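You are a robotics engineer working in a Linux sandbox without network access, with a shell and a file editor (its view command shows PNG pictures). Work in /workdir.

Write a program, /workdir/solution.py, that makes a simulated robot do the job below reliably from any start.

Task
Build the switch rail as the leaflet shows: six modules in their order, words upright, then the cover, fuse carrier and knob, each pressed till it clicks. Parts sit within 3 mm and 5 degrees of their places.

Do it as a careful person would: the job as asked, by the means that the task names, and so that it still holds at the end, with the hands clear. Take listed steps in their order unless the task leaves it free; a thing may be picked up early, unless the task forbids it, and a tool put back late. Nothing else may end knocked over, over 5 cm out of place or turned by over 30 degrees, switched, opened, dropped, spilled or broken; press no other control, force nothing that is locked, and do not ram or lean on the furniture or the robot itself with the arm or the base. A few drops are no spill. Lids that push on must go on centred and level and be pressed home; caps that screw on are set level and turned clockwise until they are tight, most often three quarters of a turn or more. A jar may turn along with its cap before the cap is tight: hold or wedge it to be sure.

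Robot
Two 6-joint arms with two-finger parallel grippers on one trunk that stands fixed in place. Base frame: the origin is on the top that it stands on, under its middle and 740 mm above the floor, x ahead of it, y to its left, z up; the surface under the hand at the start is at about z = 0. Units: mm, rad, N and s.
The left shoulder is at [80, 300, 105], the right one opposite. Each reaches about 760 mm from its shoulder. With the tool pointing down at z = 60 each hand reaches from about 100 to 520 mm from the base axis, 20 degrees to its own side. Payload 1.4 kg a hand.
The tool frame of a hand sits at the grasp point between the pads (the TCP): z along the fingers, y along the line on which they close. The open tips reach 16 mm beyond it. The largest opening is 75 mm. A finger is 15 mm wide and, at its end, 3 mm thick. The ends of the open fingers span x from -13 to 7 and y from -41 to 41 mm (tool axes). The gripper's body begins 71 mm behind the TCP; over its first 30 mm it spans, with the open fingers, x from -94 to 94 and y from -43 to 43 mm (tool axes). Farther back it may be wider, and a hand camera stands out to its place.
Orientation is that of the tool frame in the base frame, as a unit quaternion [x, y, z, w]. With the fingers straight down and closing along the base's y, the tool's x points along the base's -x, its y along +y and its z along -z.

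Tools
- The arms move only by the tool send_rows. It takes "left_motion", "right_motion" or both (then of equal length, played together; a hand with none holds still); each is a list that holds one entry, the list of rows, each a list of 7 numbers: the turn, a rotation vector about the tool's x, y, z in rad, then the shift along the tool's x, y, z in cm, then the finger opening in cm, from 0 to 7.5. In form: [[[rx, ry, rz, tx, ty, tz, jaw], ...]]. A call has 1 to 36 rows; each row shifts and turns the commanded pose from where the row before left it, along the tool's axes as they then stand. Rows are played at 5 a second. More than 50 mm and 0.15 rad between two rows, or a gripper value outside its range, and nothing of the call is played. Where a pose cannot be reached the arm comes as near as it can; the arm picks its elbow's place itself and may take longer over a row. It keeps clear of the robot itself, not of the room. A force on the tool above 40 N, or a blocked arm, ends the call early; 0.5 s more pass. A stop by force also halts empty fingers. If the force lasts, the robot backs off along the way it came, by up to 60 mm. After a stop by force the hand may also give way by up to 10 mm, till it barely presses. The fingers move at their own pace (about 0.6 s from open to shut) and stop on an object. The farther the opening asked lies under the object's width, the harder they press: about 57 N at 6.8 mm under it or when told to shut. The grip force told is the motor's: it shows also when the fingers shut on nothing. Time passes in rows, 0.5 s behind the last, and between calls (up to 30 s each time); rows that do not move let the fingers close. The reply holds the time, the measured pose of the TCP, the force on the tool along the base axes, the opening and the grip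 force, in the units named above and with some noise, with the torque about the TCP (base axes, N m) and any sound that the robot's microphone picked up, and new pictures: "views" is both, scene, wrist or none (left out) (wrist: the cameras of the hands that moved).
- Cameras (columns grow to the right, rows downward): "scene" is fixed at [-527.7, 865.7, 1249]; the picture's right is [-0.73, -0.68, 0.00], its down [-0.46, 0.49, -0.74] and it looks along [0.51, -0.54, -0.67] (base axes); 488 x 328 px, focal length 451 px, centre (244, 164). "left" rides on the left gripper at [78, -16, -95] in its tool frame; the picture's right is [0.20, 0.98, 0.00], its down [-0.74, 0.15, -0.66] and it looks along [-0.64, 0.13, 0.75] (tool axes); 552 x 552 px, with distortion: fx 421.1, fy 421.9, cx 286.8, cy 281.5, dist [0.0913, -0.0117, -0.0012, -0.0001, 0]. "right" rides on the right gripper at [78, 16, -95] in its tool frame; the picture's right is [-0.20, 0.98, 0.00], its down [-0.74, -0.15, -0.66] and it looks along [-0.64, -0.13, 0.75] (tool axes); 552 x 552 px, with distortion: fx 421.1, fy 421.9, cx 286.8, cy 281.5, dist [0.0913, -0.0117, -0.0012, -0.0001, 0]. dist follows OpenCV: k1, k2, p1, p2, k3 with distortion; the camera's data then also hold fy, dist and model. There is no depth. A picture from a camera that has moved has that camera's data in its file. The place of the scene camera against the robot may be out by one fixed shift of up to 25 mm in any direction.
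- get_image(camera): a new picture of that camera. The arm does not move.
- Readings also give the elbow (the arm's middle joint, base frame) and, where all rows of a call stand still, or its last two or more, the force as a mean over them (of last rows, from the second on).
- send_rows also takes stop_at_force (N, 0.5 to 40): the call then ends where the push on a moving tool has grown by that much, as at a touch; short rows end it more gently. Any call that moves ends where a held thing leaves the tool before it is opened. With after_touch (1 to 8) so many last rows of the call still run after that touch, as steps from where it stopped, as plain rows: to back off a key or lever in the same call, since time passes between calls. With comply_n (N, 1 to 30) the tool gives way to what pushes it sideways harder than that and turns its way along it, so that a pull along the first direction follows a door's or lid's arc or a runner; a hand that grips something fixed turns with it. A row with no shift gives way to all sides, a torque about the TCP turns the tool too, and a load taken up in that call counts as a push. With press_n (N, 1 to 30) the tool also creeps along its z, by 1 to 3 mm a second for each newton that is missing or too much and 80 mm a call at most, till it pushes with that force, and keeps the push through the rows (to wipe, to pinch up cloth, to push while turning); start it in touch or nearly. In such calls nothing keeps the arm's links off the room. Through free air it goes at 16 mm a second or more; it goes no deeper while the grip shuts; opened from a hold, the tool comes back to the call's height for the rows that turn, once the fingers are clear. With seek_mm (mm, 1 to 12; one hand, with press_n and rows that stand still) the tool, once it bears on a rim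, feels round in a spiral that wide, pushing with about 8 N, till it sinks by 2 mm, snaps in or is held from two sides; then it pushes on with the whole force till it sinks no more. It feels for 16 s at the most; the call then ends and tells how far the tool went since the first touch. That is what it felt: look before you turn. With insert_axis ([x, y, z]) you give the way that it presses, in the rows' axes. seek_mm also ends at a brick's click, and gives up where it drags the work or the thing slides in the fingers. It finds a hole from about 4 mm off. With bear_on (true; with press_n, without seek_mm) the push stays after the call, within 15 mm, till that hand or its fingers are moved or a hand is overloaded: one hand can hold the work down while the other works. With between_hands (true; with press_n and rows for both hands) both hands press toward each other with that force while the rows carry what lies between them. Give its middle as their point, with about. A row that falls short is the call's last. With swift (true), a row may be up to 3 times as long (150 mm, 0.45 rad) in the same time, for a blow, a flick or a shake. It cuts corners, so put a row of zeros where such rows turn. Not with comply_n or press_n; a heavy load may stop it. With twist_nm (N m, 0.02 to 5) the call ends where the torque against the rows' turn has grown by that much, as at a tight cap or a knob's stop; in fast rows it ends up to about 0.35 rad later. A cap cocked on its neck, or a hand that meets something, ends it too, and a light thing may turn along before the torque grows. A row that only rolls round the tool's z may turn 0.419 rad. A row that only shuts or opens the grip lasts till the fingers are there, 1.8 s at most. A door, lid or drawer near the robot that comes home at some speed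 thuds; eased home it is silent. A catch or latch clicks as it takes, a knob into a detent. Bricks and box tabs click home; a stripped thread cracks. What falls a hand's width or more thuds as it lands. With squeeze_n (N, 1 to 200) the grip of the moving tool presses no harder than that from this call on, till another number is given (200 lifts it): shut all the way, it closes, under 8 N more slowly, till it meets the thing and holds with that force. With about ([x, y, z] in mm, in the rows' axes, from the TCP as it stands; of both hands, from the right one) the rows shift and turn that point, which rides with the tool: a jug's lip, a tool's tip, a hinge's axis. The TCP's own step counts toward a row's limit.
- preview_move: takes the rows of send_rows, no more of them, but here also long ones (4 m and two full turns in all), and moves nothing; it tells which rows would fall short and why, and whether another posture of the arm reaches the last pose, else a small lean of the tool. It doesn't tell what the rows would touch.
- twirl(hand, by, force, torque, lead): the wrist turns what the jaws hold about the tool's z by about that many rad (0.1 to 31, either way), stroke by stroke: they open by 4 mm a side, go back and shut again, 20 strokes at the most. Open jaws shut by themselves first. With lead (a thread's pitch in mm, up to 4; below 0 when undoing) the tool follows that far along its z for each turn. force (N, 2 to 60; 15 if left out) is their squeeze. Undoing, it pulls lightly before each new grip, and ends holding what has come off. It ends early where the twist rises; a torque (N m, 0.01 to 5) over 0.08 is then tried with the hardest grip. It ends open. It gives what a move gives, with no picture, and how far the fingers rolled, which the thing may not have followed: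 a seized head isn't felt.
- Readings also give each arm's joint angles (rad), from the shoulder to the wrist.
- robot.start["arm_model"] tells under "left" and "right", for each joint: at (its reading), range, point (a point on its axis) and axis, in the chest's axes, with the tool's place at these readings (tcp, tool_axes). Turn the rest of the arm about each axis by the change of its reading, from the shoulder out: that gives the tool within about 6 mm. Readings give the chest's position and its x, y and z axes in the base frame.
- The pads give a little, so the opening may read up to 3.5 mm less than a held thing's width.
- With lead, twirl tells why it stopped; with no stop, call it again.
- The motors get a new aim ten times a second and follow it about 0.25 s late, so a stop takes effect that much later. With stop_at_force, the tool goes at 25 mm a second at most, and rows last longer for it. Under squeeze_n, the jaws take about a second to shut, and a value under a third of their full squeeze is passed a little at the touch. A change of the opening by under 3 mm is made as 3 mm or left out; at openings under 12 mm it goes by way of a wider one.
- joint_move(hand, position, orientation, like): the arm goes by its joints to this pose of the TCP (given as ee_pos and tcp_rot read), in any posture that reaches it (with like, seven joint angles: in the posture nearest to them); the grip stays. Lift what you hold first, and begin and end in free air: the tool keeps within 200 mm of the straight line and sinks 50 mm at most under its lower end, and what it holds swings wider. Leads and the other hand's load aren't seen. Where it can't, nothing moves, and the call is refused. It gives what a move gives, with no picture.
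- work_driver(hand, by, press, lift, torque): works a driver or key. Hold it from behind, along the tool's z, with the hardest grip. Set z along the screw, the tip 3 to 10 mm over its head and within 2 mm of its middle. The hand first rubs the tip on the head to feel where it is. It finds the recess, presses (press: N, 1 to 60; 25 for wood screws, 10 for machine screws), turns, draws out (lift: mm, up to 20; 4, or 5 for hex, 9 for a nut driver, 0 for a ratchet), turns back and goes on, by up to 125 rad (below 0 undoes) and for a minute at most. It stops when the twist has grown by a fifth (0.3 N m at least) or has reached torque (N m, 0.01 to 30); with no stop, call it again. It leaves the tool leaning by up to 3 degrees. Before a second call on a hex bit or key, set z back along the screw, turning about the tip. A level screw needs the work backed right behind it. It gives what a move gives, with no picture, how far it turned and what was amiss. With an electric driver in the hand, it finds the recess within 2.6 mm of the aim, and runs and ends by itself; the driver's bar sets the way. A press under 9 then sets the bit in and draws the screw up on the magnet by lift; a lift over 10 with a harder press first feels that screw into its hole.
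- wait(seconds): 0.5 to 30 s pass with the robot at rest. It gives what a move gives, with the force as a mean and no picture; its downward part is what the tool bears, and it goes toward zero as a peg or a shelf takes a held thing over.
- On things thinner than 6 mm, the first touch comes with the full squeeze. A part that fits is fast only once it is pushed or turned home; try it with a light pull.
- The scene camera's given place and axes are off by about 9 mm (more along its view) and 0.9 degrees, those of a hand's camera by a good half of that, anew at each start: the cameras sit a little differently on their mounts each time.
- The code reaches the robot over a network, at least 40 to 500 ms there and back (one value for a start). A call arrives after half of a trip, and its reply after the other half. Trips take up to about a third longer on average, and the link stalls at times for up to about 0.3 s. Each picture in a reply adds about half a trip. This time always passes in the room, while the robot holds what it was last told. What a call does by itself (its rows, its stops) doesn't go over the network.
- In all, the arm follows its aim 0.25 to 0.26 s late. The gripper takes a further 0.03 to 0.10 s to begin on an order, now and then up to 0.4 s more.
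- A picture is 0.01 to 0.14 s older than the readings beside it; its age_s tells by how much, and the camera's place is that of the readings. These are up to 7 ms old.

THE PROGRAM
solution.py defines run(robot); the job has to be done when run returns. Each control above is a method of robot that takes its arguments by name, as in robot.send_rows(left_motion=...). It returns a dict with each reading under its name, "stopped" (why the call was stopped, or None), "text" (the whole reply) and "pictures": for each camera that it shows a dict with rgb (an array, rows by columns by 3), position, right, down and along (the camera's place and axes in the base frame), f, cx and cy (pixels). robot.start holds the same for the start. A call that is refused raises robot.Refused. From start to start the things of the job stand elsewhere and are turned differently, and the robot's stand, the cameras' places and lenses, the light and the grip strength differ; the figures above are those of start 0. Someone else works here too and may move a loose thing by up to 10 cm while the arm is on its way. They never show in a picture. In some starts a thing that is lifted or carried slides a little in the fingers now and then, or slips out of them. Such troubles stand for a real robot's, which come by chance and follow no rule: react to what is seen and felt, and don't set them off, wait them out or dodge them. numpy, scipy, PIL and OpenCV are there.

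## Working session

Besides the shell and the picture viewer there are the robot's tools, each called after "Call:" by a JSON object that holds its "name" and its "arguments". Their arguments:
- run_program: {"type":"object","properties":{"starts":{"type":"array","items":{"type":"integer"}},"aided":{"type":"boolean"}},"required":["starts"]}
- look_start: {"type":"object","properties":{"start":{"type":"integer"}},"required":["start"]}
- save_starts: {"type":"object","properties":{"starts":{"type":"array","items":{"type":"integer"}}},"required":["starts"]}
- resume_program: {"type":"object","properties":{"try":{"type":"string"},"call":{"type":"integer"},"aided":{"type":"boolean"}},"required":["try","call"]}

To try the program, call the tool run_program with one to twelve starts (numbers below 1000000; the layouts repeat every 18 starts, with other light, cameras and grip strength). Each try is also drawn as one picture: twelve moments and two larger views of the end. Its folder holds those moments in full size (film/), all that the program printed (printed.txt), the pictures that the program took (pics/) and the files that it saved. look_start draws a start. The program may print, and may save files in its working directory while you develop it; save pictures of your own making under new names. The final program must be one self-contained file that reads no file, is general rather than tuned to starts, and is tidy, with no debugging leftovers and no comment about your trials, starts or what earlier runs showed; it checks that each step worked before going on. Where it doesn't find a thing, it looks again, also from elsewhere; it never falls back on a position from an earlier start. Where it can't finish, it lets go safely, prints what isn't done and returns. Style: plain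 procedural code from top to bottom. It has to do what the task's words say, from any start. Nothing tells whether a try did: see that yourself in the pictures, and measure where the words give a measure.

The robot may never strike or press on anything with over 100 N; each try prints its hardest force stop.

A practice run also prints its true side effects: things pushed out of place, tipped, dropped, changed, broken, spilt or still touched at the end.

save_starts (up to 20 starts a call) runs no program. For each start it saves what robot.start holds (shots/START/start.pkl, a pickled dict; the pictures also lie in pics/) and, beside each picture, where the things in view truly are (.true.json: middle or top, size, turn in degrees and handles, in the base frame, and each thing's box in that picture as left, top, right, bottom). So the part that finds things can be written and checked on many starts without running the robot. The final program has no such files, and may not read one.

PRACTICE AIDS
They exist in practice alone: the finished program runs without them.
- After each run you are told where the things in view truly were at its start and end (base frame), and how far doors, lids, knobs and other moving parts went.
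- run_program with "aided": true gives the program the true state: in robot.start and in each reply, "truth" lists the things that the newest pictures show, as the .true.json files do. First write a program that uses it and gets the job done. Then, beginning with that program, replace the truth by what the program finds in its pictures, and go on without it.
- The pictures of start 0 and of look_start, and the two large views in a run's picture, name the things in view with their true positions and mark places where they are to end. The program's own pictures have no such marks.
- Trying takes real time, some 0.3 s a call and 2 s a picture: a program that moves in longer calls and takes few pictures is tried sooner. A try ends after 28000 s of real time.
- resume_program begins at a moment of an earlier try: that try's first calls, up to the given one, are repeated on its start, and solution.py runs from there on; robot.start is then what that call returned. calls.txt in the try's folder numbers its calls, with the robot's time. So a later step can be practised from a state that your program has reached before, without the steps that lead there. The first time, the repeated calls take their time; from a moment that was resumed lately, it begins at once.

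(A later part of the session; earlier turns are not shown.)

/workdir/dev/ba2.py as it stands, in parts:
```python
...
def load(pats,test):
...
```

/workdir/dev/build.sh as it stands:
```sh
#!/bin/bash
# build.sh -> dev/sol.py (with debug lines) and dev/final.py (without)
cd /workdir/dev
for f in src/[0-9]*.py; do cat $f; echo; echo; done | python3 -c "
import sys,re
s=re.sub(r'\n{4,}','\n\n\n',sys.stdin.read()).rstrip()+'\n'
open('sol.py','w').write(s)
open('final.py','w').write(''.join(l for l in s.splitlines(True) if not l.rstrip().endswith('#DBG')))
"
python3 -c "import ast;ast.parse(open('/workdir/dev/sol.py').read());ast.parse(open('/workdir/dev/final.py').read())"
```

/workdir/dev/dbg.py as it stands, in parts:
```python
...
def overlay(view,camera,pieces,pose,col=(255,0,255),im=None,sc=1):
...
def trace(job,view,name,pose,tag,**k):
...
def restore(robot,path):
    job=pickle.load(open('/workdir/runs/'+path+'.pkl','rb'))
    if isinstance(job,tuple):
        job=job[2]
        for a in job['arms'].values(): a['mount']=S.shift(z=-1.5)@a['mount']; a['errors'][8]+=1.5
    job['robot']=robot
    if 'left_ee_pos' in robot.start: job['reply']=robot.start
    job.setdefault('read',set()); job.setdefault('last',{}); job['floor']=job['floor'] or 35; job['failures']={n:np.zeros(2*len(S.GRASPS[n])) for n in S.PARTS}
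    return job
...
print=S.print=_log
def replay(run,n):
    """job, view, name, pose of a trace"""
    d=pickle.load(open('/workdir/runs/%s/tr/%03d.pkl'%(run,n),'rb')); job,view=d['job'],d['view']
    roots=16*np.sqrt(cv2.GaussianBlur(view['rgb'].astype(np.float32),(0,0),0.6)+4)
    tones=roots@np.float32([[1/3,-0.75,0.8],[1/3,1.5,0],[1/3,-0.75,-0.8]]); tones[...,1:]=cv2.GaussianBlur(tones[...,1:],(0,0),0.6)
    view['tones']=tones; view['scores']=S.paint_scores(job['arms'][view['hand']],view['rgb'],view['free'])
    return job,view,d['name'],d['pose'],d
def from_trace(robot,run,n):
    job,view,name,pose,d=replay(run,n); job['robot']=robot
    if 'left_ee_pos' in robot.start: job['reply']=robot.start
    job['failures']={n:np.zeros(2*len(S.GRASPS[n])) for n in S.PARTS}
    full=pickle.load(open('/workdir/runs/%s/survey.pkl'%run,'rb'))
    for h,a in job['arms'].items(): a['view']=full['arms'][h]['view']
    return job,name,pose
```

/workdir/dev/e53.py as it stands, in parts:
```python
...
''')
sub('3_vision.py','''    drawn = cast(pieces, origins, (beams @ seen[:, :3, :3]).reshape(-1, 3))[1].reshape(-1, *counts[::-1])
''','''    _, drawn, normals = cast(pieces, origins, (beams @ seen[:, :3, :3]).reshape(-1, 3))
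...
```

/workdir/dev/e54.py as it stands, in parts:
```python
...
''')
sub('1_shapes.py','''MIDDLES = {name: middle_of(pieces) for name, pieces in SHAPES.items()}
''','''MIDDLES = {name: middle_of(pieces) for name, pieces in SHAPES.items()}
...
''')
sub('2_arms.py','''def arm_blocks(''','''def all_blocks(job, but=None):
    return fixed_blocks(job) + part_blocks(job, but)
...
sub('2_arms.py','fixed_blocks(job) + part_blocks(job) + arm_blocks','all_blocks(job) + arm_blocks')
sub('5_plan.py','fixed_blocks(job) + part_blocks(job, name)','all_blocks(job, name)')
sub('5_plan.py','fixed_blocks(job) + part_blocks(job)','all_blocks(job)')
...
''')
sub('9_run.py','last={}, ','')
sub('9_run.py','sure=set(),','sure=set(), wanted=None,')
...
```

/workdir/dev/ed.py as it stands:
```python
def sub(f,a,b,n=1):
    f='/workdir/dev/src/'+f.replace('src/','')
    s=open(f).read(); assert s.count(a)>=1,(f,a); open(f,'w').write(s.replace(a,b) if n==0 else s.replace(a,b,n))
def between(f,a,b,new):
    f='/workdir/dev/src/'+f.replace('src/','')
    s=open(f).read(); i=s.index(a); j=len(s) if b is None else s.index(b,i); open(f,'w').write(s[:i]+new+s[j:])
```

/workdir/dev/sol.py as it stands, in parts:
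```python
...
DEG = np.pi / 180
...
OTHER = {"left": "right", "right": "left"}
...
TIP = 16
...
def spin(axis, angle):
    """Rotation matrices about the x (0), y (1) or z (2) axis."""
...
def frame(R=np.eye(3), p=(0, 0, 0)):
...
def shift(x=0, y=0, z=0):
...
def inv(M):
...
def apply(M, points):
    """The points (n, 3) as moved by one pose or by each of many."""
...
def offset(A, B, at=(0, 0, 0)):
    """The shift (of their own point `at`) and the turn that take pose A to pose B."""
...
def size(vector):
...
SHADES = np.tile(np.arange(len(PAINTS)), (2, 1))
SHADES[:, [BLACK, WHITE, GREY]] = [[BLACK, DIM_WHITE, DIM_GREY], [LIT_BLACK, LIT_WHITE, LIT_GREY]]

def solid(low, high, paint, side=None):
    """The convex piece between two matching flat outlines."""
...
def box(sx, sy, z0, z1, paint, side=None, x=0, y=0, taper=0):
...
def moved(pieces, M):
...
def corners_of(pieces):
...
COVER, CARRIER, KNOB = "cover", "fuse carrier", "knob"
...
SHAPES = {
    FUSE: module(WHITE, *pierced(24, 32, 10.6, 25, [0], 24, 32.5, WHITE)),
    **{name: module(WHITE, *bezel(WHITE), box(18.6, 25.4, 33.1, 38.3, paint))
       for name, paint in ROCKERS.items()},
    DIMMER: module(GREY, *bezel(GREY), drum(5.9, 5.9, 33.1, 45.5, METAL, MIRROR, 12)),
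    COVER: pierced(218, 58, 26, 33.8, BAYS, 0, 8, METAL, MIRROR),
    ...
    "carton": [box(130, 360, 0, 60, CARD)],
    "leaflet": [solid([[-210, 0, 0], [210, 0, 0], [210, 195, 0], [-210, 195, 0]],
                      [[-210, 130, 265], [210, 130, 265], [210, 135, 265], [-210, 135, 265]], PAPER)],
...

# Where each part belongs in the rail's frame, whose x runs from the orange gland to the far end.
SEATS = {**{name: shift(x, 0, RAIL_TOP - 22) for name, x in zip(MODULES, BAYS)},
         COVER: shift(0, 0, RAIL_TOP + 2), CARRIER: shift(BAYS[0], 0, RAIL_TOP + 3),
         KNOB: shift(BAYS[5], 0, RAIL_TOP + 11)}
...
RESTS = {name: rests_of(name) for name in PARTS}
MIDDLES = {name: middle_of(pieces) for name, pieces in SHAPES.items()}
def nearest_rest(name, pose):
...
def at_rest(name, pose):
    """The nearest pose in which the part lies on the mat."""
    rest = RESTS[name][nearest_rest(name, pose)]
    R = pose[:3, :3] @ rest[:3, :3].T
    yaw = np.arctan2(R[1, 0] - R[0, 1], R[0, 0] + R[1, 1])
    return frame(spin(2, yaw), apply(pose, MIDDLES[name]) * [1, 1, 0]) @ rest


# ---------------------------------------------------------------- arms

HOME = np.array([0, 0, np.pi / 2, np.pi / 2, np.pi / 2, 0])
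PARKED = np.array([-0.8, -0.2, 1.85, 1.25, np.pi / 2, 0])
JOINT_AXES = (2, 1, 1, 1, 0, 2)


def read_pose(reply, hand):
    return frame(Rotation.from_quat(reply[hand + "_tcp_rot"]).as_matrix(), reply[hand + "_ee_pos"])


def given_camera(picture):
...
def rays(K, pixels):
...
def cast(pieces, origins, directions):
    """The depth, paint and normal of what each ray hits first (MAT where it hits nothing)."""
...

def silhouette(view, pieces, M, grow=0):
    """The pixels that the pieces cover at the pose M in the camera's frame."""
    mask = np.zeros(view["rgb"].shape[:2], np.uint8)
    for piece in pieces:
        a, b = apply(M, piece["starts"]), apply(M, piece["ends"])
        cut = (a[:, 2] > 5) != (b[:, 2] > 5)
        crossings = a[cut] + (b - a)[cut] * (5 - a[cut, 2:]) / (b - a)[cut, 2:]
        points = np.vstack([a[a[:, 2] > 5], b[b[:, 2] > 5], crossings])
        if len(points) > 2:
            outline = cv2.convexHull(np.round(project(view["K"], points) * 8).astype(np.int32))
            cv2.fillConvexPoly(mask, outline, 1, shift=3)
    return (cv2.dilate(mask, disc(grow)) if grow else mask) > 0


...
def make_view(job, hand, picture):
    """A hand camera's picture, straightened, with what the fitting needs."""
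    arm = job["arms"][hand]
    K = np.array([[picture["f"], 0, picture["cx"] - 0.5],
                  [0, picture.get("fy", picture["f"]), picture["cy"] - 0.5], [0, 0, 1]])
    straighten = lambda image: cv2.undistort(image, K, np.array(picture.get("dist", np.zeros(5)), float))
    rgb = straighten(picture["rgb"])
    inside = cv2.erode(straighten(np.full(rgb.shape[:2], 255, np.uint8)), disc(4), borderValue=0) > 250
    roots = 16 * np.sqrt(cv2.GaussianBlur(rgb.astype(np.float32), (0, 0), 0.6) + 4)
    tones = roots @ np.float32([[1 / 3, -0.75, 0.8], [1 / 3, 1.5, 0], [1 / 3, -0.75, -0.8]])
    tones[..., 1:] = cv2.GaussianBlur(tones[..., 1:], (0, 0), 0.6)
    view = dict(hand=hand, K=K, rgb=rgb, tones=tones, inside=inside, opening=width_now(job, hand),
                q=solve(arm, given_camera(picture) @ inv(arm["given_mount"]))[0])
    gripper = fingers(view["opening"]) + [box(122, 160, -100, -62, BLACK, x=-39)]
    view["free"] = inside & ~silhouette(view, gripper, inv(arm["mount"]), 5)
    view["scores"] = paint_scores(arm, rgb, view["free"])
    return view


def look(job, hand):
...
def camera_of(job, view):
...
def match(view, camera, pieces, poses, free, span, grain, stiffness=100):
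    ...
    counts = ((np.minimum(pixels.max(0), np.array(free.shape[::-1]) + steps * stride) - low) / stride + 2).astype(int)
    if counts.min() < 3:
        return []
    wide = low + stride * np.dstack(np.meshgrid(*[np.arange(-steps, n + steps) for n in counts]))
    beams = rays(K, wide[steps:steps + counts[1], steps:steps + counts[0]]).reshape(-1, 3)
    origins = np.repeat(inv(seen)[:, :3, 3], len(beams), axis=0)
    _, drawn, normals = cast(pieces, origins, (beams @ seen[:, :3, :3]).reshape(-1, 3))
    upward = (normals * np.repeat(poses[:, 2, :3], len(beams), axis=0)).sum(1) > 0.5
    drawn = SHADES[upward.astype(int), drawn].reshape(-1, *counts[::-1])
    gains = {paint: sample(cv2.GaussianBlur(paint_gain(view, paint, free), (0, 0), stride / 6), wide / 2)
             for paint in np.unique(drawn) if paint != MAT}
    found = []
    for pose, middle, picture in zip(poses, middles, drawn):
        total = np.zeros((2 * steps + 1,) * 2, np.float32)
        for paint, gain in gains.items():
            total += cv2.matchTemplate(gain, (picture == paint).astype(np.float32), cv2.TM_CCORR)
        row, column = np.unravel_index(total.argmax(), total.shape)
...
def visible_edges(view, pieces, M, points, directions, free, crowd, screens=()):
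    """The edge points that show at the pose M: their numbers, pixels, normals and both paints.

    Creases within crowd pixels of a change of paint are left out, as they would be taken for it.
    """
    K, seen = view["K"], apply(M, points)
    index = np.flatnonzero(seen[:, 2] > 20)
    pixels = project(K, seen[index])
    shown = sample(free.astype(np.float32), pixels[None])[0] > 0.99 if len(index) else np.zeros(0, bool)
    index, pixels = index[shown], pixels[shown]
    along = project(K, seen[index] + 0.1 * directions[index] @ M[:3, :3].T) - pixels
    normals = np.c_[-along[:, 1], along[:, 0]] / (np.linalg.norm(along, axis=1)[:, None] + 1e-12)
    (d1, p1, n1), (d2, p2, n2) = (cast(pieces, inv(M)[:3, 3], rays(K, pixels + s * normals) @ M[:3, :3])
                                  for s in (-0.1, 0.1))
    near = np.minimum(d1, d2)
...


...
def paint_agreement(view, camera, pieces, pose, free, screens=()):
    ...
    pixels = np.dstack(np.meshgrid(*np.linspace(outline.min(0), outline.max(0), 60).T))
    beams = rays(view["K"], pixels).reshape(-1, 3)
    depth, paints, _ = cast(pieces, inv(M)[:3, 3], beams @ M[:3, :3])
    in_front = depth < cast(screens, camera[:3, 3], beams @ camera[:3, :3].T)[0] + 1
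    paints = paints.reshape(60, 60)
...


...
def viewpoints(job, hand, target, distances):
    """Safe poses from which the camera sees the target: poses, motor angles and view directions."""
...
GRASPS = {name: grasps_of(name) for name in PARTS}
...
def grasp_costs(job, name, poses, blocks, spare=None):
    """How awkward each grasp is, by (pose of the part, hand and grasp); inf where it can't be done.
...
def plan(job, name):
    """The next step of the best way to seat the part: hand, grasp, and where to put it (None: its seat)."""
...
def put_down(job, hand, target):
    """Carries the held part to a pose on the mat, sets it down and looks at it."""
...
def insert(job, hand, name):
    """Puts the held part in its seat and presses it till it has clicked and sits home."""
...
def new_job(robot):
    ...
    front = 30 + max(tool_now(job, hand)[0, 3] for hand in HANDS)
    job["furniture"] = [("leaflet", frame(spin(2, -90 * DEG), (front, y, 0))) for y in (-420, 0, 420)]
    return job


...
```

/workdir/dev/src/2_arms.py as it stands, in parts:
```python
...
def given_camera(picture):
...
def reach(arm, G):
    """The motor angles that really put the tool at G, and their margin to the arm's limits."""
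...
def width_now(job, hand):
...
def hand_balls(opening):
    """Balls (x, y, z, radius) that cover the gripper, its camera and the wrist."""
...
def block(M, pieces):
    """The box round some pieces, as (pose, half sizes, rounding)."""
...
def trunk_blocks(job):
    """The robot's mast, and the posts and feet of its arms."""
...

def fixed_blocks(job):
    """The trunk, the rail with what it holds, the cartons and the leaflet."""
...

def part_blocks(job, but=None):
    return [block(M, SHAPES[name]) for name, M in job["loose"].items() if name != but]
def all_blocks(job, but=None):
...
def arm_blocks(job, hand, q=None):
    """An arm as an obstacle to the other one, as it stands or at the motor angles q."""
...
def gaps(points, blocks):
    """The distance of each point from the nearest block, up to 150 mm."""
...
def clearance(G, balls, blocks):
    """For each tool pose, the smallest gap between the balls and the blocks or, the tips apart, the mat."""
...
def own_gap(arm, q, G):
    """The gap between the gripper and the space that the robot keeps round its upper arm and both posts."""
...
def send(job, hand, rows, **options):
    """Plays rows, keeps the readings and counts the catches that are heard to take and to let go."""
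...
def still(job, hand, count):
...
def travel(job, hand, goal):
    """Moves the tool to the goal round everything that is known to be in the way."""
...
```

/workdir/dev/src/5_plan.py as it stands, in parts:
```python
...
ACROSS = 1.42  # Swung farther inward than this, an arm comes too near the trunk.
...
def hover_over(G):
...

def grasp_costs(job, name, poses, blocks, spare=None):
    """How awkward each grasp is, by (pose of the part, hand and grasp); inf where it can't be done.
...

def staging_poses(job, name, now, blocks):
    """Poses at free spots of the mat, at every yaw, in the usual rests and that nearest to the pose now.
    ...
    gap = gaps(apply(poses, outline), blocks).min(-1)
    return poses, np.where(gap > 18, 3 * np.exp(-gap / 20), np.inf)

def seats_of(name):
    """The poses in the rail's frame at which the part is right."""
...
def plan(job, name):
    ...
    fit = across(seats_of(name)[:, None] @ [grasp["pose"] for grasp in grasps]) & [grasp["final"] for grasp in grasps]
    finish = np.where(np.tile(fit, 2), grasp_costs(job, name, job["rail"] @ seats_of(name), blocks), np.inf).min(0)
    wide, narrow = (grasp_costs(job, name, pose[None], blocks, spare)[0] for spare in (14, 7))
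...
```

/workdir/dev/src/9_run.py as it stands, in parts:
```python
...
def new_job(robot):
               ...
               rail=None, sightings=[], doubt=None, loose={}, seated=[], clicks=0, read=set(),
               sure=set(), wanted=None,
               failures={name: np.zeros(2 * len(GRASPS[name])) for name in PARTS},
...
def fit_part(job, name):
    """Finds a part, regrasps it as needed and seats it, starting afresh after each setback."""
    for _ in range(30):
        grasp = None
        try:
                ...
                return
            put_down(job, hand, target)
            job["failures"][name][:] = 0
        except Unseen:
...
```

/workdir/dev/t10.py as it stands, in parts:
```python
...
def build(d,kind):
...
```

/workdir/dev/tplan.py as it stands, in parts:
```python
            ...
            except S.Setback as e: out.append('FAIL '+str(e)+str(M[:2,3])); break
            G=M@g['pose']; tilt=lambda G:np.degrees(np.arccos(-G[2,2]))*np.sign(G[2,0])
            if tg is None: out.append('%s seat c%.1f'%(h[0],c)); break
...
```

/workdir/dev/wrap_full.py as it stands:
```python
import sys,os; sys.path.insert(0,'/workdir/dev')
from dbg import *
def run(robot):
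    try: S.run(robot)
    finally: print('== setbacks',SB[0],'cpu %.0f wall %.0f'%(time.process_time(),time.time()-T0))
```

```bash
cd /workdir/dev
cp wrap_full.py ../solution.py; cat > t53.py <<'E'
from dbg import *
from builtins import print
class R: start={}
job,name,pose=from_trace(R,'038_start30',49)
pose=job['loose'][name]; print(pose, S.nearest_rest(name,pose))
blocks=S.all_blocks(job,name)
h,g,t=S.plan(job,name); print(h,job['dbg'],t)
for P in (pose,t):
  for spare in (None,14,7):
    c=S.grasp_costs(job,name,P[None],blocks,spare)[0]; n=len(S.GRASPS[name])
    print(spare,[(i//n,S.GRASPS[name][i%n]['width'],int(np.degrees(np.arccos(-(P@S.GRASPS[name][i%n]['pose'])[2,2]))*np.sign((P@S.GRASPS[name][i%n]['pose'])[2,0])),round(c[i],1)) for i in map(int,np.argsort(c)[:24]) if np.isfinite(c[i])].__repr__().replace('np.float64','').replace(' ',''))
print({k:v[:2,3] for k,v in job['loose'].items()})
E
python3 t53.py 2>&1 | cut -c1-520
```

```text
[[  -0.03   -0.97    0.26  298.99]
 [   0.13   -0.26   -0.96 -294.97]
 [   0.99    0.      0.13   10.92]
 [   0.      0.      0.      1.  ]] 1
right 8.22733842502599 [[  -0.03   -0.97    0.26  300.09]
 [   0.13   -0.26   -0.96 -296.67]
 [   0.99    0.      0.13   10.92]
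 [   0.      0.      0.      1.  ]]
None [(1,46,0,(0.0)),(1,46,-7,(0.0)),(1,46,7,(0.0)),(1,46,7,(0.0)),(1,46,0,(0.0)),(1,46,-15,(0.0)),(1,46,14,(0.1)),(1,46,15,(0.1)),(1,46,-22,(0.1)),(1,46,22,(0.1)),(1,46,-7,(0.2)),(1,46,29,(0.2)),(1,46,22,(0.3)),(1,46,37,(0.6)),(1,46,-14,(0.9)),(1,46,0,(1.5)),(1,(38.3),7,(1.5)),(1,46,-14,(1.5)),(1,46,0,(1.5)),(1,46,14,(1.6)),(1,46,15,(1.6)),(1,46,-30,(1.6)),(1,(38.3),-16,(1.6)),(1,(38.3),16,(1.6))]
14 [(1,46,0,(0.0)),(1,46,-7,(0.0)),(1,46,7,(0.0)),(1,46,7,(0.0)),(1,46,0,(0.0)),(1,46,-15,(0.0)),(1,46,15,(0.1)),(1,46,-22,(0.1)),(1,46,14,(0.1)),(1,46,-7,(0.2)),(1,46,22,(0.3)),(1,46,22,(0.5)),(1,46,-14,(0.9)),(1,46,0,(1.5)),(1,(38.3),7,(1.5)),(1,46,-14,(1.5)),(1,46,0,(1.5)),(1,46,14,(1.6)),(1,46,-30,(1.6)),(1,(38.3),-16,(1.6)),(1,46,15,(1.6)),(1,(38.3),16,(1.7)),(1,46,-29,(1.8)),(1,46,29,(2.0))]
7 [(1,46,0,(0.0)),(1,46,-7,(0.0)),(1,46,7,(0.0)),(1,46,7,(0.0)),(1,46,0,(0.0)),(1,46,-15,(0.0)),(1,46,15,(0.1)),(1,46,14,(0.1)),(1,46,-22,(0.1)),(1,46,-7,(0.2)),(1,46,22,(0.3)),(1,46,22,(0.3)),(1,46,-14,(0.9)),(1,46,29,(1.4)),(1,46,0,(1.5)),(1,(38.3),7,(1.5)),(1,46,-14,(1.5)),(1,46,0,(1.5)),(1,46,14,(1.6)),(1,46,-30,(1.6)),(1,46,15,(1.6)),(1,(38.3),-16,(1.6)),(1,(38.3),16,(1.7)),(1,46,-29,(1.8))]
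None [(1,46,0,(0.0)),(1,46,-7,(0.0)),(1,46,7,(0.0)),(1,46,7,(0.0)),(1,46,-15,(0.0)),(1,46,0,(0.0)),(1,46,14,(0.1)),(1,46,15,(0.1)),(1,46,-22,(0.1)),(1,46,22,(0.1)),(1,46,-7,(0.2)),(1,46,29,(0.3)),(1,46,22,(0.3)),(1,46,37,(0.6)),(1,46,-14,(1.0)),(1,46,0,(1.5)),(1,(38.3),7,(1.5)),(1,46,-14,(1.5)),(1,46,0,(1.5)),(1,46,14,(1.6)),(1,(38.3),-16,(1.6)),(1,46,15,(1.6)),(1,46,-30,(1.6)),(1,(38.3),16,(1.6))]
14 [(1,46,0,(0.0)),(1,46,-7,(0.0)),(1,46,7,(0.0)),(1,46,7,(0.0)),(1,46,-15,(0.0)),(1,46,0,(0.1)),(1,46,15,(0.1)),(1,46,-22,(0.1)),(1,46,14,(0.1)),(1,46,-7,(0.2)),(1,46,22,(0.3)),(1,46,22,(0.5)),(1,46,-14,(1.0)),(1,46,0,(1.5)),(1,(38.3),7,(1.5)),(1,46,-14,(1.5)),(1,46,0,(1.5)),(1,46,14,(1.6)),(1,46,-30,(1.6)),(1,(38.3),-16,(1.6)),(1,46,15,(1.6)),(1,(38.3),16,(1.7)),(1,46,-29,(1.8)),(1,(38.3),-30,(2.0))]
7 [(1,46,0,(0.0)),(1,46,-7,(0.0)),(1,46,7,(0.0)),(1,46,7,(0.0)),(1,46,-15,(0.0)),(1,46,0,(0.1)),(1,46,15,(0.1)),(1,46,-22,(0.1)),(1,46,14,(0.1)),(1,46,-7,(0.2)),(1,46,22,(0.3)),(1,46,22,(0.3)),(1,46,-14,(1.0)),(1,46,0,(1.5)),(1,(38.3),7,(1.5)),(1,46,-14,(1.5)),(1,46,0,(1.5)),(1,46,14,(1.6)),(1,46,-30,(1.6)),(1,46,29,(1.6)),(1,(38.3),-16,(1.6)),(1,46,15,(1.6)),(1,(38.3),16,(1.7)),(1,46,-29,(1.8))]
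{'cover': array([ 386.04, -103.24]), 'yellow hood module': array([299.3 , 214.31]), 'knob': array([315.34,  92.82]), 'fuse carrier': array([ 375.04, -364.82]), 'green washer module': array([ 224.2 , -406.29]), 'grey dimmer module': array([220.04, 145.4 ]), 'blue fridge module': array([ 298.99, -294.97])}
```

```bash
cd /workdir/dev; python3 - <<'E'
from ed import *
between('5_plan.py','def grasp_costs(','def staging_poses','''def grasp_costs(job, name, poses, blocks, spare=14):
    """How awkward each grasp is, by (pose of the part, hand and grasp); inf where it can't be done.

    The fingers open spare mm wider than the part.
    """
    grasps, tables = GRASPS[name], []
    held, widths = np.array([grasp["pose"] for grasp in grasps]), np.array([grasp["width"] for grasp in grasps])
    ends = np.vstack([apply(grasp["pose"], [(x, y * (grasp["width"] + spare) / 2, TIP) for x in (-6, 6) for y in (-1, 1)])
                      for grasp in grasps]).reshape(-1, 4, 3)
    lowest = (ends @ poses[:, 2, :3].T + poses[:, 2, 3]).min(1).T
    askew = abs(poses[:, 2, :3] @ held[:, :3, 1].T)
    i, j = np.nonzero((poses[:, 2, :3] @ held[:, :3, 2].T < -0.6) & (askew < 0.55) & (lowest > 1.4))
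    G = poses[i] @ held[j]
    for hand, arm in job["arms"].items():
        around = blocks + arm_blocks(job, OTHER[hand], PARKED)
        (q, margin), (hover_q, hover_margin) = reach(arm, G), reach(arm, hover_over(G))
        margin = np.minimum(margin, hover_margin)
        own = np.min([own_gap(arm, q, G), own_gap(arm, hover_q, hover_over(G)), 100 * (ACROSS - q[:, 0])], axis=0)
        gap = np.full(len(G), -np.inf)
        for width in np.unique(widths):
            rows = (widths[j] == width) & (margin > 0.01) & (own > -8)
            gap[rows] = clearance(G[rows], hand_balls(width + spare), around)
        rows = gap > -4
        eyes, points = apply(hover_over(G[rows]), arm["mount"][:3, 3]), G[rows, :3, 3]
        hidden = gaps(points + (eyes - points) * np.linspace(0.15, 0.7, 8)[:, None, None], blocks).min(0) < 0
        table = np.full((len(poses), len(grasps)), np.inf)
        table[i[rows], j[rows]] = (7 * np.exp(-gap[rows] / 3.5) + 8 * np.exp(-own[rows] / 9) + 2 * hidden
                                   + 4 * np.exp(-margin[rows] / 0.07) + G[rows, 2, 2] + 1)
        tables.append(table + 10 * np.maximum(askew - 0.15, 0) + [grasp["cost"] for grasp in grasps])
    return np.hstack(tables)


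''')
sub('5_plan.py','''    return poses, np.where(gap > 18, 3 * np.exp(-gap / 20), np.inf)''','''    repeats = sum((abs(poses - old) < frame(np.full((3, 3), 0.3), (30, 30, 30)) + 0.01).all((1, 2)) for old in job["stages"])
    return poses, np.where(gap > 18, 3 * np.exp(-gap / 20) + 3 * repeats, np.inf)''')
sub('9_run.py','sure=set(), wanted=None,','sure=set(), wanted=None, stages=[],')
sub('9_run.py','''    for _ in range(30):
        grasp = None''','''    job["stages"] = []
    for _ in range(30):
        grasp = None''')
sub('9_run.py','''            put_down(job, hand, target)
''','''            job["stages"].append(target)
            put_down(job, hand, target)
''')
E
sed -i "s/job,view,name,pose,d=replay(run,n); job\['robot'\]=robot/job,view,name,pose,d=replay(run,n); job['robot']=robot; job.setdefault('stages',[])/; s/job.setdefault('read',set());/job.setdefault('read',set()); job.setdefault('stages',[]);/" dbg.py
./build.sh; export OMP_NUM_THREADS=1; python3 -m cProfile -s cumtime tplan.py 12 | head -34 | cut -c1-150
```

```text
start 12 missing []
  white  r seat c0.0
  red ov r w46/60 -37>+45 (155,-450) c1.9 T10.8 | r seat c0.1
  blue f l w46/60 +8>+8 (395,183) c2.0 T15.6 | r w46/60 -45>+38 (350,-270) c0.6 T10.7 | r seat c0.0
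  green  r w46/60 -0>-0 (273,-406) c0.0 T12.4 | r w46/60 -37>+45 (260,-420) c0.3 T9.2 | r seat c0.0
  yellow l w46/60 -0>-0 (390,183) c0.0 T12.4 | r w46/60 -45>+38 (245,-360) c0.5 T10.0 | r seat c0.1
  grey d l w46/60 -0>-0 (308,184) c0.0 T12.6 | r w46/60 -45>+38 (245,-360) c0.6 T9.9 | r seat c0.0
  cover  r seat c0.0
  fuse c r seat c0.0
  knob   r seat c0.4
  time 109.05152368545532
         1214420 function calls (1198137 primitive calls) in 109.930 seconds

   Ordered by: cumulative time

   ncalls  tottime  percall  cumtime  percall filename:lineno(function)
    514/1    0.007    0.000  109.931  109.931 {built-in method builtins.exec}
        1    0.005    0.005  109.931  109.931 tplan.py:1(<module>)
       18    0.006    0.000  109.045    6.058 sol.py:1473(plan)
       70    0.887    0.013  108.392    1.548 sol.py:1371(grasp_costs)
       16    0.091    0.006  107.450    6.716 sol.py:1455(best_regrasp)
       16    0.058    0.004  106.956    6.685 sol.py:1432(releases)
      512    0.781    0.002   70.534    0.138 sol.py:434(clearance)
      684   57.440    0.084   69.050    0.101 sol.py:422(gaps)
      280    7.745    0.028   29.675    0.106 sol.py:441(own_gap)
      422    5.423    0.013   12.801    0.030 sol.py:295(chain)
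    62912   11.093    0.000   11.093    0.000 sol.py:428(<genexpr>)
     8165    7.239    0.001    7.239    0.001 {method 'reduce' of 'numpy.ufunc' objects}
    19373    6.850    0.000    6.926    0.000 sol.py:69(apply)
      280    0.880    0.003    3.771    0.013 sol.py:335(reach)
     1864    0.669    0.000    3.278    0.002 _linalg.py:2623(norm)
     1854    0.009    0.000    2.952    0.002 {method 'sum' of 'numpy.ndarray' objects}
     1854    0.004    0.000    2.944    0.002 _methods.py:49(_sum)
      282    1.999    0.007    2.526    0.009 sol.py:306(solve)
```

```bash
cd /workdir/dev; python3 - <<'E'
from ed import *
between('2_arms.py','def fixed_blocks(job):','def part_blocks','''def furniture_blocks(job):
    """The trunk, the cartons and the leaflet."""
    slope = frame(spin(0, -np.arctan2(130, 265))) @ shift(0, 60, 130)
    return trunk_blocks(job) + [(M @ slope, np.array([213, 60, 170]), 0) if kind == "leaflet" else block(M, SHAPES[kind])
                                for kind, M in job["furniture"]]


def fixed_blocks(job):
    """The furniture, and the rail with what it holds."""
    blocks, rail = furniture_blocks(job), SHAPES["rail"]
    if job["rail"] is not None:
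        blocks += [block(job["rail"], pieces) for pieces in (rail[:9], rail[10:11], rail[13:15], rail[15:])]
        blocks += [block(job["rail"] @ SEATS[name], SHAPES[name]) for name in job["seated"]]
    return blocks


''')
sub('5_plan.py','''    finish = np.where(np.tile(fit, 2), grasp_costs(job, name, job["rail"] @ seats_of(name), blocks), np.inf).min(0)''','''    seating = grasp_costs(job, name, job["rail"] @ seats_of(name), furniture_blocks(job))
    finish = np.where(np.tile(fit, 2), seating, np.inf).min(0)''')
E
./build.sh; export OMP_NUM_THREADS=1 OPENBLAS_NUM_THREADS=1; sed -i 's/np.arccos(-G\[2,2\])/np.arccos(min(1,-G[2,2]))/' tplan.py; (python3 tplan.py 0 1 2 3 4 5 6 7 8 > p1.txt & python3 tplan.py 9 10 11 12 13 14 15 16 17 > p2.txt; wait); cp plan_all.txt plan_old.txt; cat p1.txt p2.txt > plan_all.txt; grep FAIL plan_all.txt; grep -E "^start|c([3-9]|[1-9][0-9])\.[0-9]" plan_all.txt | cut -c1-170; grep -o "|" plan_old.txt | wc -l;  grep -o "|" plan_all.txt | wc -l; grep time plan_all.txt | tr '\n' ' ' | sed 's/  time //g; s/\.[0-9]*//g'
```

```text
Still running in the background as job /tmp/bash_jobs.1000/c3e7324b4caa (pid 7336).
```

```bash
cd /workdir/dev; T=../runs/038_start43/tr; python3 zoom.py 3 4 45 $T/171.pkl $T/172.pkl $T/173.pkl $T/171.pkl:r $T/172.pkl:r $T/173.pkl:r
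```

```text
(no output)
```

View /workdir/dev/v/a.png

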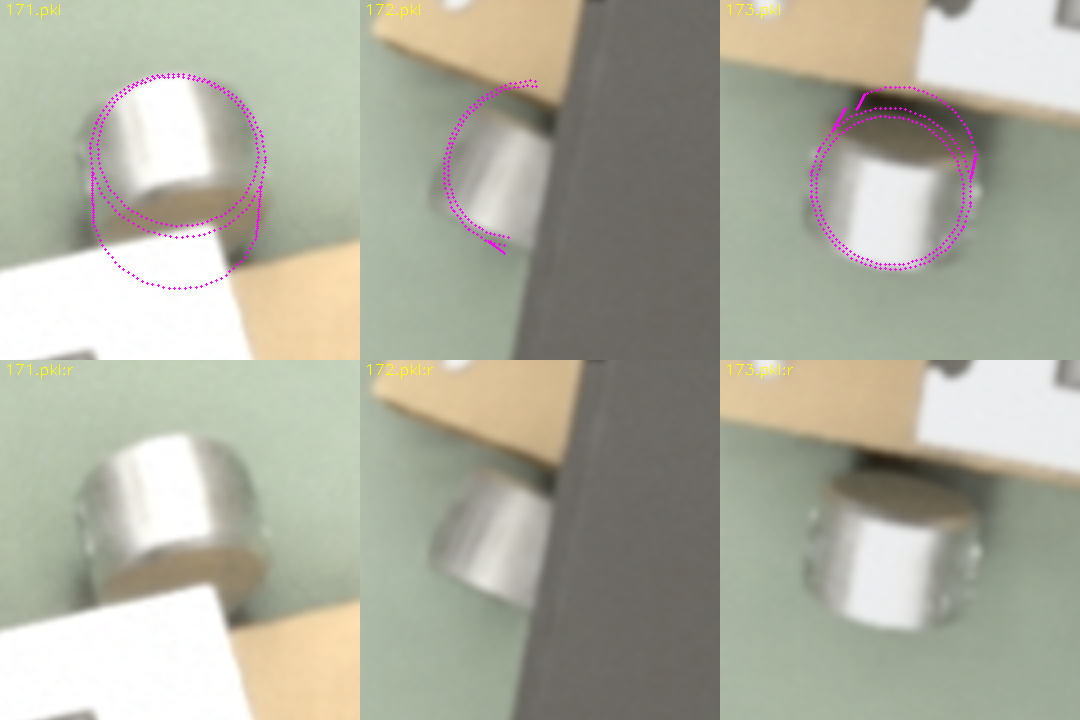

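```bash
cat /tmp/bash_jobs.1000/c3e7324b4caa/stdout /tmp/bash_jobs.1000/c3e7324b4caa/stderr
```

```text
start 0 missing []
  cover  r seat c3.0
start 1 missing ['white fuse module']
  fuse c l seat c3.5
start 2 missing []
start 3 missing ['red oven module']
start 4 missing []
  fuse c r w16/30 +38>+38 (380,-150) c9.2 T14.6 | r seat c0.0
start 5 missing ['fuse carrier']
  grey d l w46/60 +30>+30 (301,139) c3.1 T11.6 | r w46/60 -37>+45 (335,-390) c0.4 T5.6 | r seat c0.0
start 6 missing ['fuse carrier']
start 7 missing []
  red ov r w46/60 +30>+30 (425,-168) c5.8 T14.6 | l w46/60 -45>+38 (275,270) c0.5 T5.9 | l seat c0.1
  grey d l w46/60 +0>-0 (395,202) c3.9 T13.6 | r w46/60 -37>+45 (230,-435) c0.3 T6.1 | r seat c0.0
start 8 missing ['grey dimmer module']
  blue f l w46/60 +7>+7 (320,303) c5.0 T13.6 | l w46/60 +37>-45 (320,285) c0.6 T6.0 | l seat c0.3
start 9 missing []
  grey d r w46/53 -30>-30 (290,-292) c6.6 T16.2 | r w46/60 +37>-45 (290,-315) c0.6 T4.5 | r seat c0.0
  fuse c l seat c4.0
start 10 missing ['red oven module']
  fuse c r w16/23 -30>-30 (365,-150) c4.7 T10.7 | r seat c0.0
start 11 missing []
  fuse c r w16/30 -15>-15 (380,60) c3.3 T9.0 | l seat c0.1
start 12 missing []
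start 13 missing []
start 14 missing []
start 15 missing ['grey dimmer module']
  cover  r seat c3.6
  fuse c l seat c3.9
start 16 missing []
  cover  r seat c3.4
start 17 missing []
  fuse c l seat c3.6
  knob   r seat c3.4
163
164
58 69 77 54 74 52 59 87 60 129 57 80 59 62 69 50 73 82 
```

```bash
cd /workdir; awk '$2>1126 && $2<1140' runs/038_start43/calls.txt | tr '\n' ';'; cat > solution.py <<'E'
import sys,os; sys.path.insert(0,'/workdir/dev')
from dbg import *
from builtins import print
def run(robot):
    job,name,pose=from_trace(robot,'038_start43',171); hand='right'; arm=job['arms'][hand]
    S.send(job,hand,S.still(job,hand,1)); arm['jaw']=60
    tgt=np.array([356,-153,14.]); views=[]
    G,q,b=S.viewpoints(job,hand,tgt,(150,175,200))
    for d in ([0,1,-.6],[0,-1,-.6],[1,0,-.8],[-1,0,-.8],[0,0,-1],[.5,.5,-.7],[-.5,.5,-.7]):
        d=np.array(d)/S.size(d); i=(b@d-np.linalg.norm(S.apply(G,arm['mount'][:3,3])-tgt,axis=1)/2000).argmax()
        try: S.travel(job,hand,G[i])
        except S.Setback as e: print(e); continue
        v=S.look(job,hand); trace(job,v,name,S.frame(S.spin(0,np.pi/2),tgt+[0,9,0]),'x',b=b[i])
E
```

```text
551 1130.0 s send_rows;552 1131.3 s send_rows;553 1132.6 s send_rows;554 1134.9 s send_rows;555 1137.8 s send_rows;556 1137.9 s get_image;
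```

Call:
{"name": "resume_program", "arguments": {"try": "038_start43", "call": 556}}

```text
start 43: the program ran to its end; ended at 1176 s after 15 calls; force stops 0; side effects: none; picture: runs/040_start43/film.png
truly, at the start (base frame, mm): white fuse module middle [390.0, -131.0, 17.0], turned 137.0 degrees; red oven module middle [145.0, -224.0, 14.0], turned 35.0 degrees; blue fridge module middle [235.0, 140.0, 14.0], turned -35.0 degrees; green washer module middle [140.0, -139.0, 14.0], turned 161.0 degrees; yellow hood module middle [401.0, 331.0, 14.0], turned -131.0 degrees; grey dimmer module middle [365.0, 52.0, 14.0], turned -39.0 degrees; switch rail cover middle [370.0, -268.0, 4.0], turned 173.0 degrees; black fuse carrier middle [350.0, -378.0, 10.0], turned -21.0 degrees; dimmer knob middle [436.0, 67.0, 9.0], turned -21.0 degrees; rail housing carton middle [515.0, 460.0, 30.0], turned -92.0 degrees; rail module carton middle [515.0, -540.0, 30.0], turned -88.0 degrees; switch rail leaflet middle [624.0, -40.0, 133.0], turned -90.0 degrees
truly, at the end (base frame, mm): white fuse module middle [300.0, 37.0, 37.0], turned -90.0 degrees; red oven module middle [300.0, 7.0, 40.0], turned -90.0 degrees; blue fridge module middle [300.0, -24.0, 40.0], turned -90.0 degrees; green washer module middle [300.0, -56.0, 40.0], turned -90.0 degrees; yellow hood module middle [300.0, -87.0, 40.0], turned -90.0 degrees; grey dimmer module middle [300.0, -118.0, 43.0], turned -90.0 degrees; switch rail cover middle [300.0, -40.0, 48.0], turned -90.0 degrees; black fuse carrier middle [300.0, 37.0, 55.0], turned -91.0 degrees; dimmer knob middle [355.0, -152.0, 14.0], turned 89.0 degrees; switch rail leaflet middle [624.0, -40.0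, 133.0], turned -90.0 degrees; rail housing carton middle [515.0, 460.0, 30.0], turned -92.0 degrees; rail module carton middle [515.0, -540.0, 30.0], turned -88.0 degrees
```

```bash
cd /workdir/dev; T=../runs/040_start43/tr; cat ../runs/040_start43/log.txt | cut -c1-80; python3 zoom.py 4 2 65 $T/00[1-7].pkl:r 2>/dev/null || python3 zoom.py 4 2 65 $(for f in $T/*.pkl; do echo $f:r; done)
```

```text
  1 t1143 r knob x b=[0.1 0.8 -0.6]
  2 t1150 r knob x b=[0.2 -0.5 -0.8]
  3 t1154 r knob x b=[0.7 0.2 -0.7]
  4 t1160 r knob x b=[-0.4 -0.1 -0.9]
  5 t1163 r knob x b=[-0.1 -0.1 -1.0]
  6 t1170 r knob x b=[0.5 0.5 -0.7]
  7 t1176 r knob x b=[-0.4 0.5 -0.7]
```

```bash
cd /workdir/dev; T=../runs/040_start43/tr; python3 zoom.py 4 2 68 $(for f in $T/*.pkl; do echo $f:r; done); ls -la v/a.png
```

```text
-rw-r--r-- 1 agent agent 531520 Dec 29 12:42 v/a.png
```

View /workdir/dev/v/a.png

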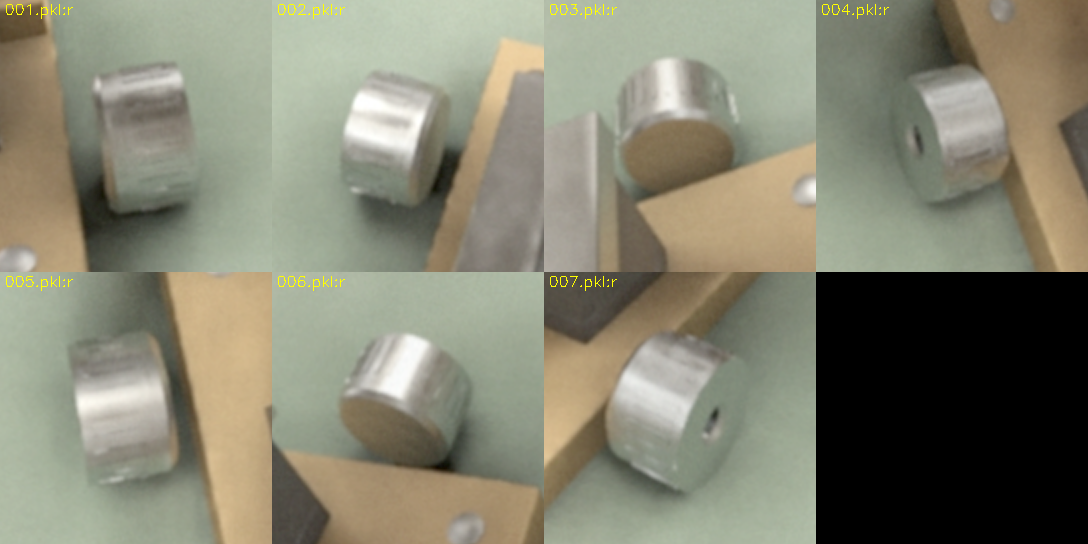

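```bash
cd /workdir/dev; python3 - <<'E'
import json
for t in json.load(open('/workdir/shots/1/pics/000_scene.true.json'))['things']:
    if 'leaf' in t['name'] or 'knob' in t['name'] or 'cover' in t['name']: print({k:v for k,v in t.items() if k!='box'})
E
python3 - <<'E'
import cv2,numpy as np
ims=[cv2.imread('/workdir/runs/038_start55/film.png')]
import glob; print(glob.glob('/workdir/runs/038_start55/film/*'), ims[0].shape)
E
```

```text
{'name': 'switch rail cover', 'centre': [343.0, -113.0, 4.0], 'size': [218.0, 58.0, 8.0], 'yaw': -86.0, 'tilt': 0, 'foot_top_z': [0.0, 8.0]}
{'name': 'dimmer knob', 'centre': [240.0, 182.0, 9.0], 'size': [28.0, 28.0, 18.0], 'yaw': -106.0, 'tilt': 0, 'foot_top_z': [0.0, 18.0]}
{'name': 'switch rail leaflet', 'centre': [551.0, -121.0, 133.0], 'size': [420.0, 193.0, 265.0], 'yaw': -97.0, 'tilt': 0, 'foot_top_z': [0.0, 265.0]}
['/workdir/runs/038_start55/film/10_790s.png', '/workdir/runs/038_start55/film/03_100s.png', '/workdir/runs/038_start55/film/02_65s.png', '/workdir/runs/038_start55/film/11_984s.png', '/workdir/runs/038_start55/film/07_377s.png', '/workdir/runs/038_start55/film/01_28s.png', '/workdir/runs/038_start55/film/00_0s.png', '/workdir/runs/038_start55/film/09_600s.png', '/workdir/runs/038_start55/film/05_187s.png', '/workdir/runs/038_start55/film/06_303s.png', '/workdir/runs/038_start55/film/08_482s.png', '/workdir/runs/038_start55/film/04_140s.png'] (1000, 1280, 3)
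```

```bash
cd /workdir/dev; cat > t54.py <<'E'
from dbg import *
job,view,name,pose,d=replay('038_start55',68)
M=dict(job['furniture'])['leaflet']
board=S.solid([[-210,0,0],[210,0,0],[210,4,0],[-210,4,0]],[[-210,130,265],[210,130,265],[210,134,265],[-210,134,265]],S.PAPER)
pcs=[board,S.box(420,193,0,3,S.PAPER,y=96.5)]
im=overlay(view,S.camera_of(job,view),pcs,M,sc=2)[600*0:420,:500][::-1,::-1,::-1]
sc=cv2.imread('/workdir/runs/038_start55/film/11_984s.png'); print=__builtins__.print; print(sc.shape)
sc=cv2.resize(sc[:210,60:310],None,fx=2,fy=2,interpolation=cv2.INTER_CUBIC)
cv2.imwrite('v/a.png',np.hstack([im,sc]))
E
python3 t54.py
```

```text
(400, 640, 3)
```

View /workdir/dev/v/a.png

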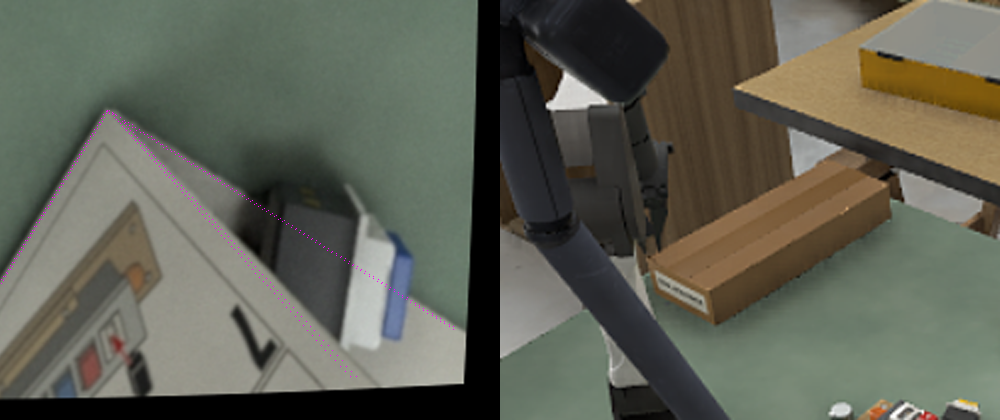

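```bash
cd /workdir/dev; python3 - <<'E'
from ed import *
# shapes
between('1_shapes.py','    "leaflet": [solid(','}\n\n# Where each part','''    "leaflet": [*moved([box(420, 2, 0, 295, PAPER, y=1)], frame(spin(0, -26.1 * DEG))),
                box(420, 193, 0, 2, PAPER, y=96.5)],
''')
sub('1_shapes.py','''SHADES[:, [BLACK, WHITE, GREY]] = [[BLACK, DIM_WHITE, DIM_GREY], [LIT_BLACK, LIT_WHITE, LIT_GREY]]''',
'''SHADES[:, [BLACK, WHITE, GREY, MIRROR]] = [[BLACK, DIM_WHITE, DIM_GREY, MIRROR], [LIT_BLACK, LIT_WHITE, LIT_GREY, METAL]]''')
sub('1_shapes.py','''    return frame(spin(2, yaw), apply(pose, MIDDLES[name]) * [1, 1, 0]) @ rest''','''    return frame(spin(2, yaw), apply(pose, MIDDLES[name]) * [1, 1, 0]) @ rest


def perched(name, pose):
    """Whether the part leans on something or lies on top of it."""
    miss = offset(at_rest(name, pose), pose, MIDDLES[name])
    return miss[2] > 14 or size(miss[3:]) > (3 if name == COVER else 7) * DEG


def levelled(name, pose):
    """The pose as it is best remembered; the knob is rolled so that its y axis is level."""
    if name == KNOB and abs(pose[2, 2]) < 0.99:
        pose = pose @ frame(spin(2, np.arctan2(-pose[2, 1], -pose[2, 0])))
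    return pose if perched(name, pose) else at_rest(name, pose)''')
# arms
between('2_arms.py','def furniture_blocks(job):','def fixed_blocks','''def furniture_blocks(job):
    """The trunk, the cartons, and the leaflet with the space behind its middle."""
    blocks = trunk_blocks(job)
    for kind, M in job["furniture"]:
        if kind == "leaflet":
            face = M @ frame(spin(0, -26.1 * DEG)) @ shift(z=130)
            blocks += [(face @ shift(y=3), np.array([213, 3, 170]), 0), (face @ shift(y=60), np.array([150, 60, 170]), 0)]
        else:
            blocks.append(block(M, SHAPES[kind]))
    return blocks


''')
sub('9_run.py','for y in (-420, 0, 420)]','for y in (-600, -300, 0, 300, 600)]')
# vision: metal that does not look up is a mirror
sub('3_vision.py','''def silhouette(''','''def cast_from(view, pieces, M, pixels):
    """As cast, for pixels and the pose M in the camera's frame; metal that does not look up is a mirror."""
    depth, paint, normal = cast(pieces, inv(M)[:3, 3], rays(view["K"], pixels).reshape(-1, 3) @ M[:3, :3])
    return depth, np.where((paint == METAL) & (normal @ (view["up"] @ M[:3, :3]) < 0.5), MIRROR, paint), normal


def silhouette(''')
sub('3_vision.py','''opening=width_now(job, hand),
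                q=''','''opening=width_now(job, hand),
                up=given_camera(picture)[2, :3], q=''')
sub('3_vision.py','''    drawn = SHADES[upward.astype(int), drawn].reshape''','''    drawn = SHADES[upward.astype(int), np.where(drawn == METAL, MIRROR, drawn)].reshape''')
sub('3_vision.py','''    (d1, p1, n1), (d2, p2, n2) = (cast(pieces, inv(M)[:3, 3], rays(K, pixels + s * normals) @ M[:3, :3])
                                  for s in (-0.1, 0.1))''','''    (d1, p1, n1), (d2, p2, n2) = (cast_from(view, pieces, M, pixels + s * normals) for s in (-0.1, 0.1))''')
sub('3_vision.py','''    beams = rays(view["K"], pixels).reshape(-1, 3)
    depth, paints, _ = cast(pieces, inv(M)[:3, 3], beams @ M[:3, :3])
    in_front = depth < cast(screens, camera[:3, 3], beams @ camera[:3, :3].T)[0] + 1''','''    depth, paints, _ = cast_from(view, pieces, M, pixels)
    in_front = depth < cast_from(view, screens, inv(camera), pixels)[0] + 1''')
E
sed -i "s/    view\['tones'\]=tones;/    view['up']=d['camera'][2,:3]; view['tones']=tones;/" dbg.py; python3 - <<'E'
import sys; sys.path.insert(0,'/workdir/dev')
import subprocess; subprocess.run('./build.sh')
import sol as S, numpy as np
np.set_printoptions(precision=2,suppress=True)
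print(S.RESTS[S.KNOB][2]); print(S.levelled(S.KNOB,S.RESTS[S.KNOB][2]@S.frame(S.spin(2,1.))))
print(S.corners_of(S.SHAPES['leaflet'][:1]))
E
```

```text
[[ 0.   0.   1.  -9. ]
 [ 0.   1.   0.   0. ]
 [-1.   0.   0.  13.7]
 [ 0.   0.   0.   1. ]]
[[ 0.   0.   1.  -9. ]
 [-0.   1.  -0.   0. ]
 [-1.   0.   0.  13.7]
 [ 0.   0.   0.   1. ]]
[[-210.      0.      0.  ]
 [ 210.      0.      0.  ]
 [ 210.      1.8    -0.88]
 [-210.      1.8    -0.88]
 [-210.    129.78  264.92]
 [ 210.    129.78  264.92]
 [ 210.    131.58  264.04]
 [-210.    131.58  264.04]]
```

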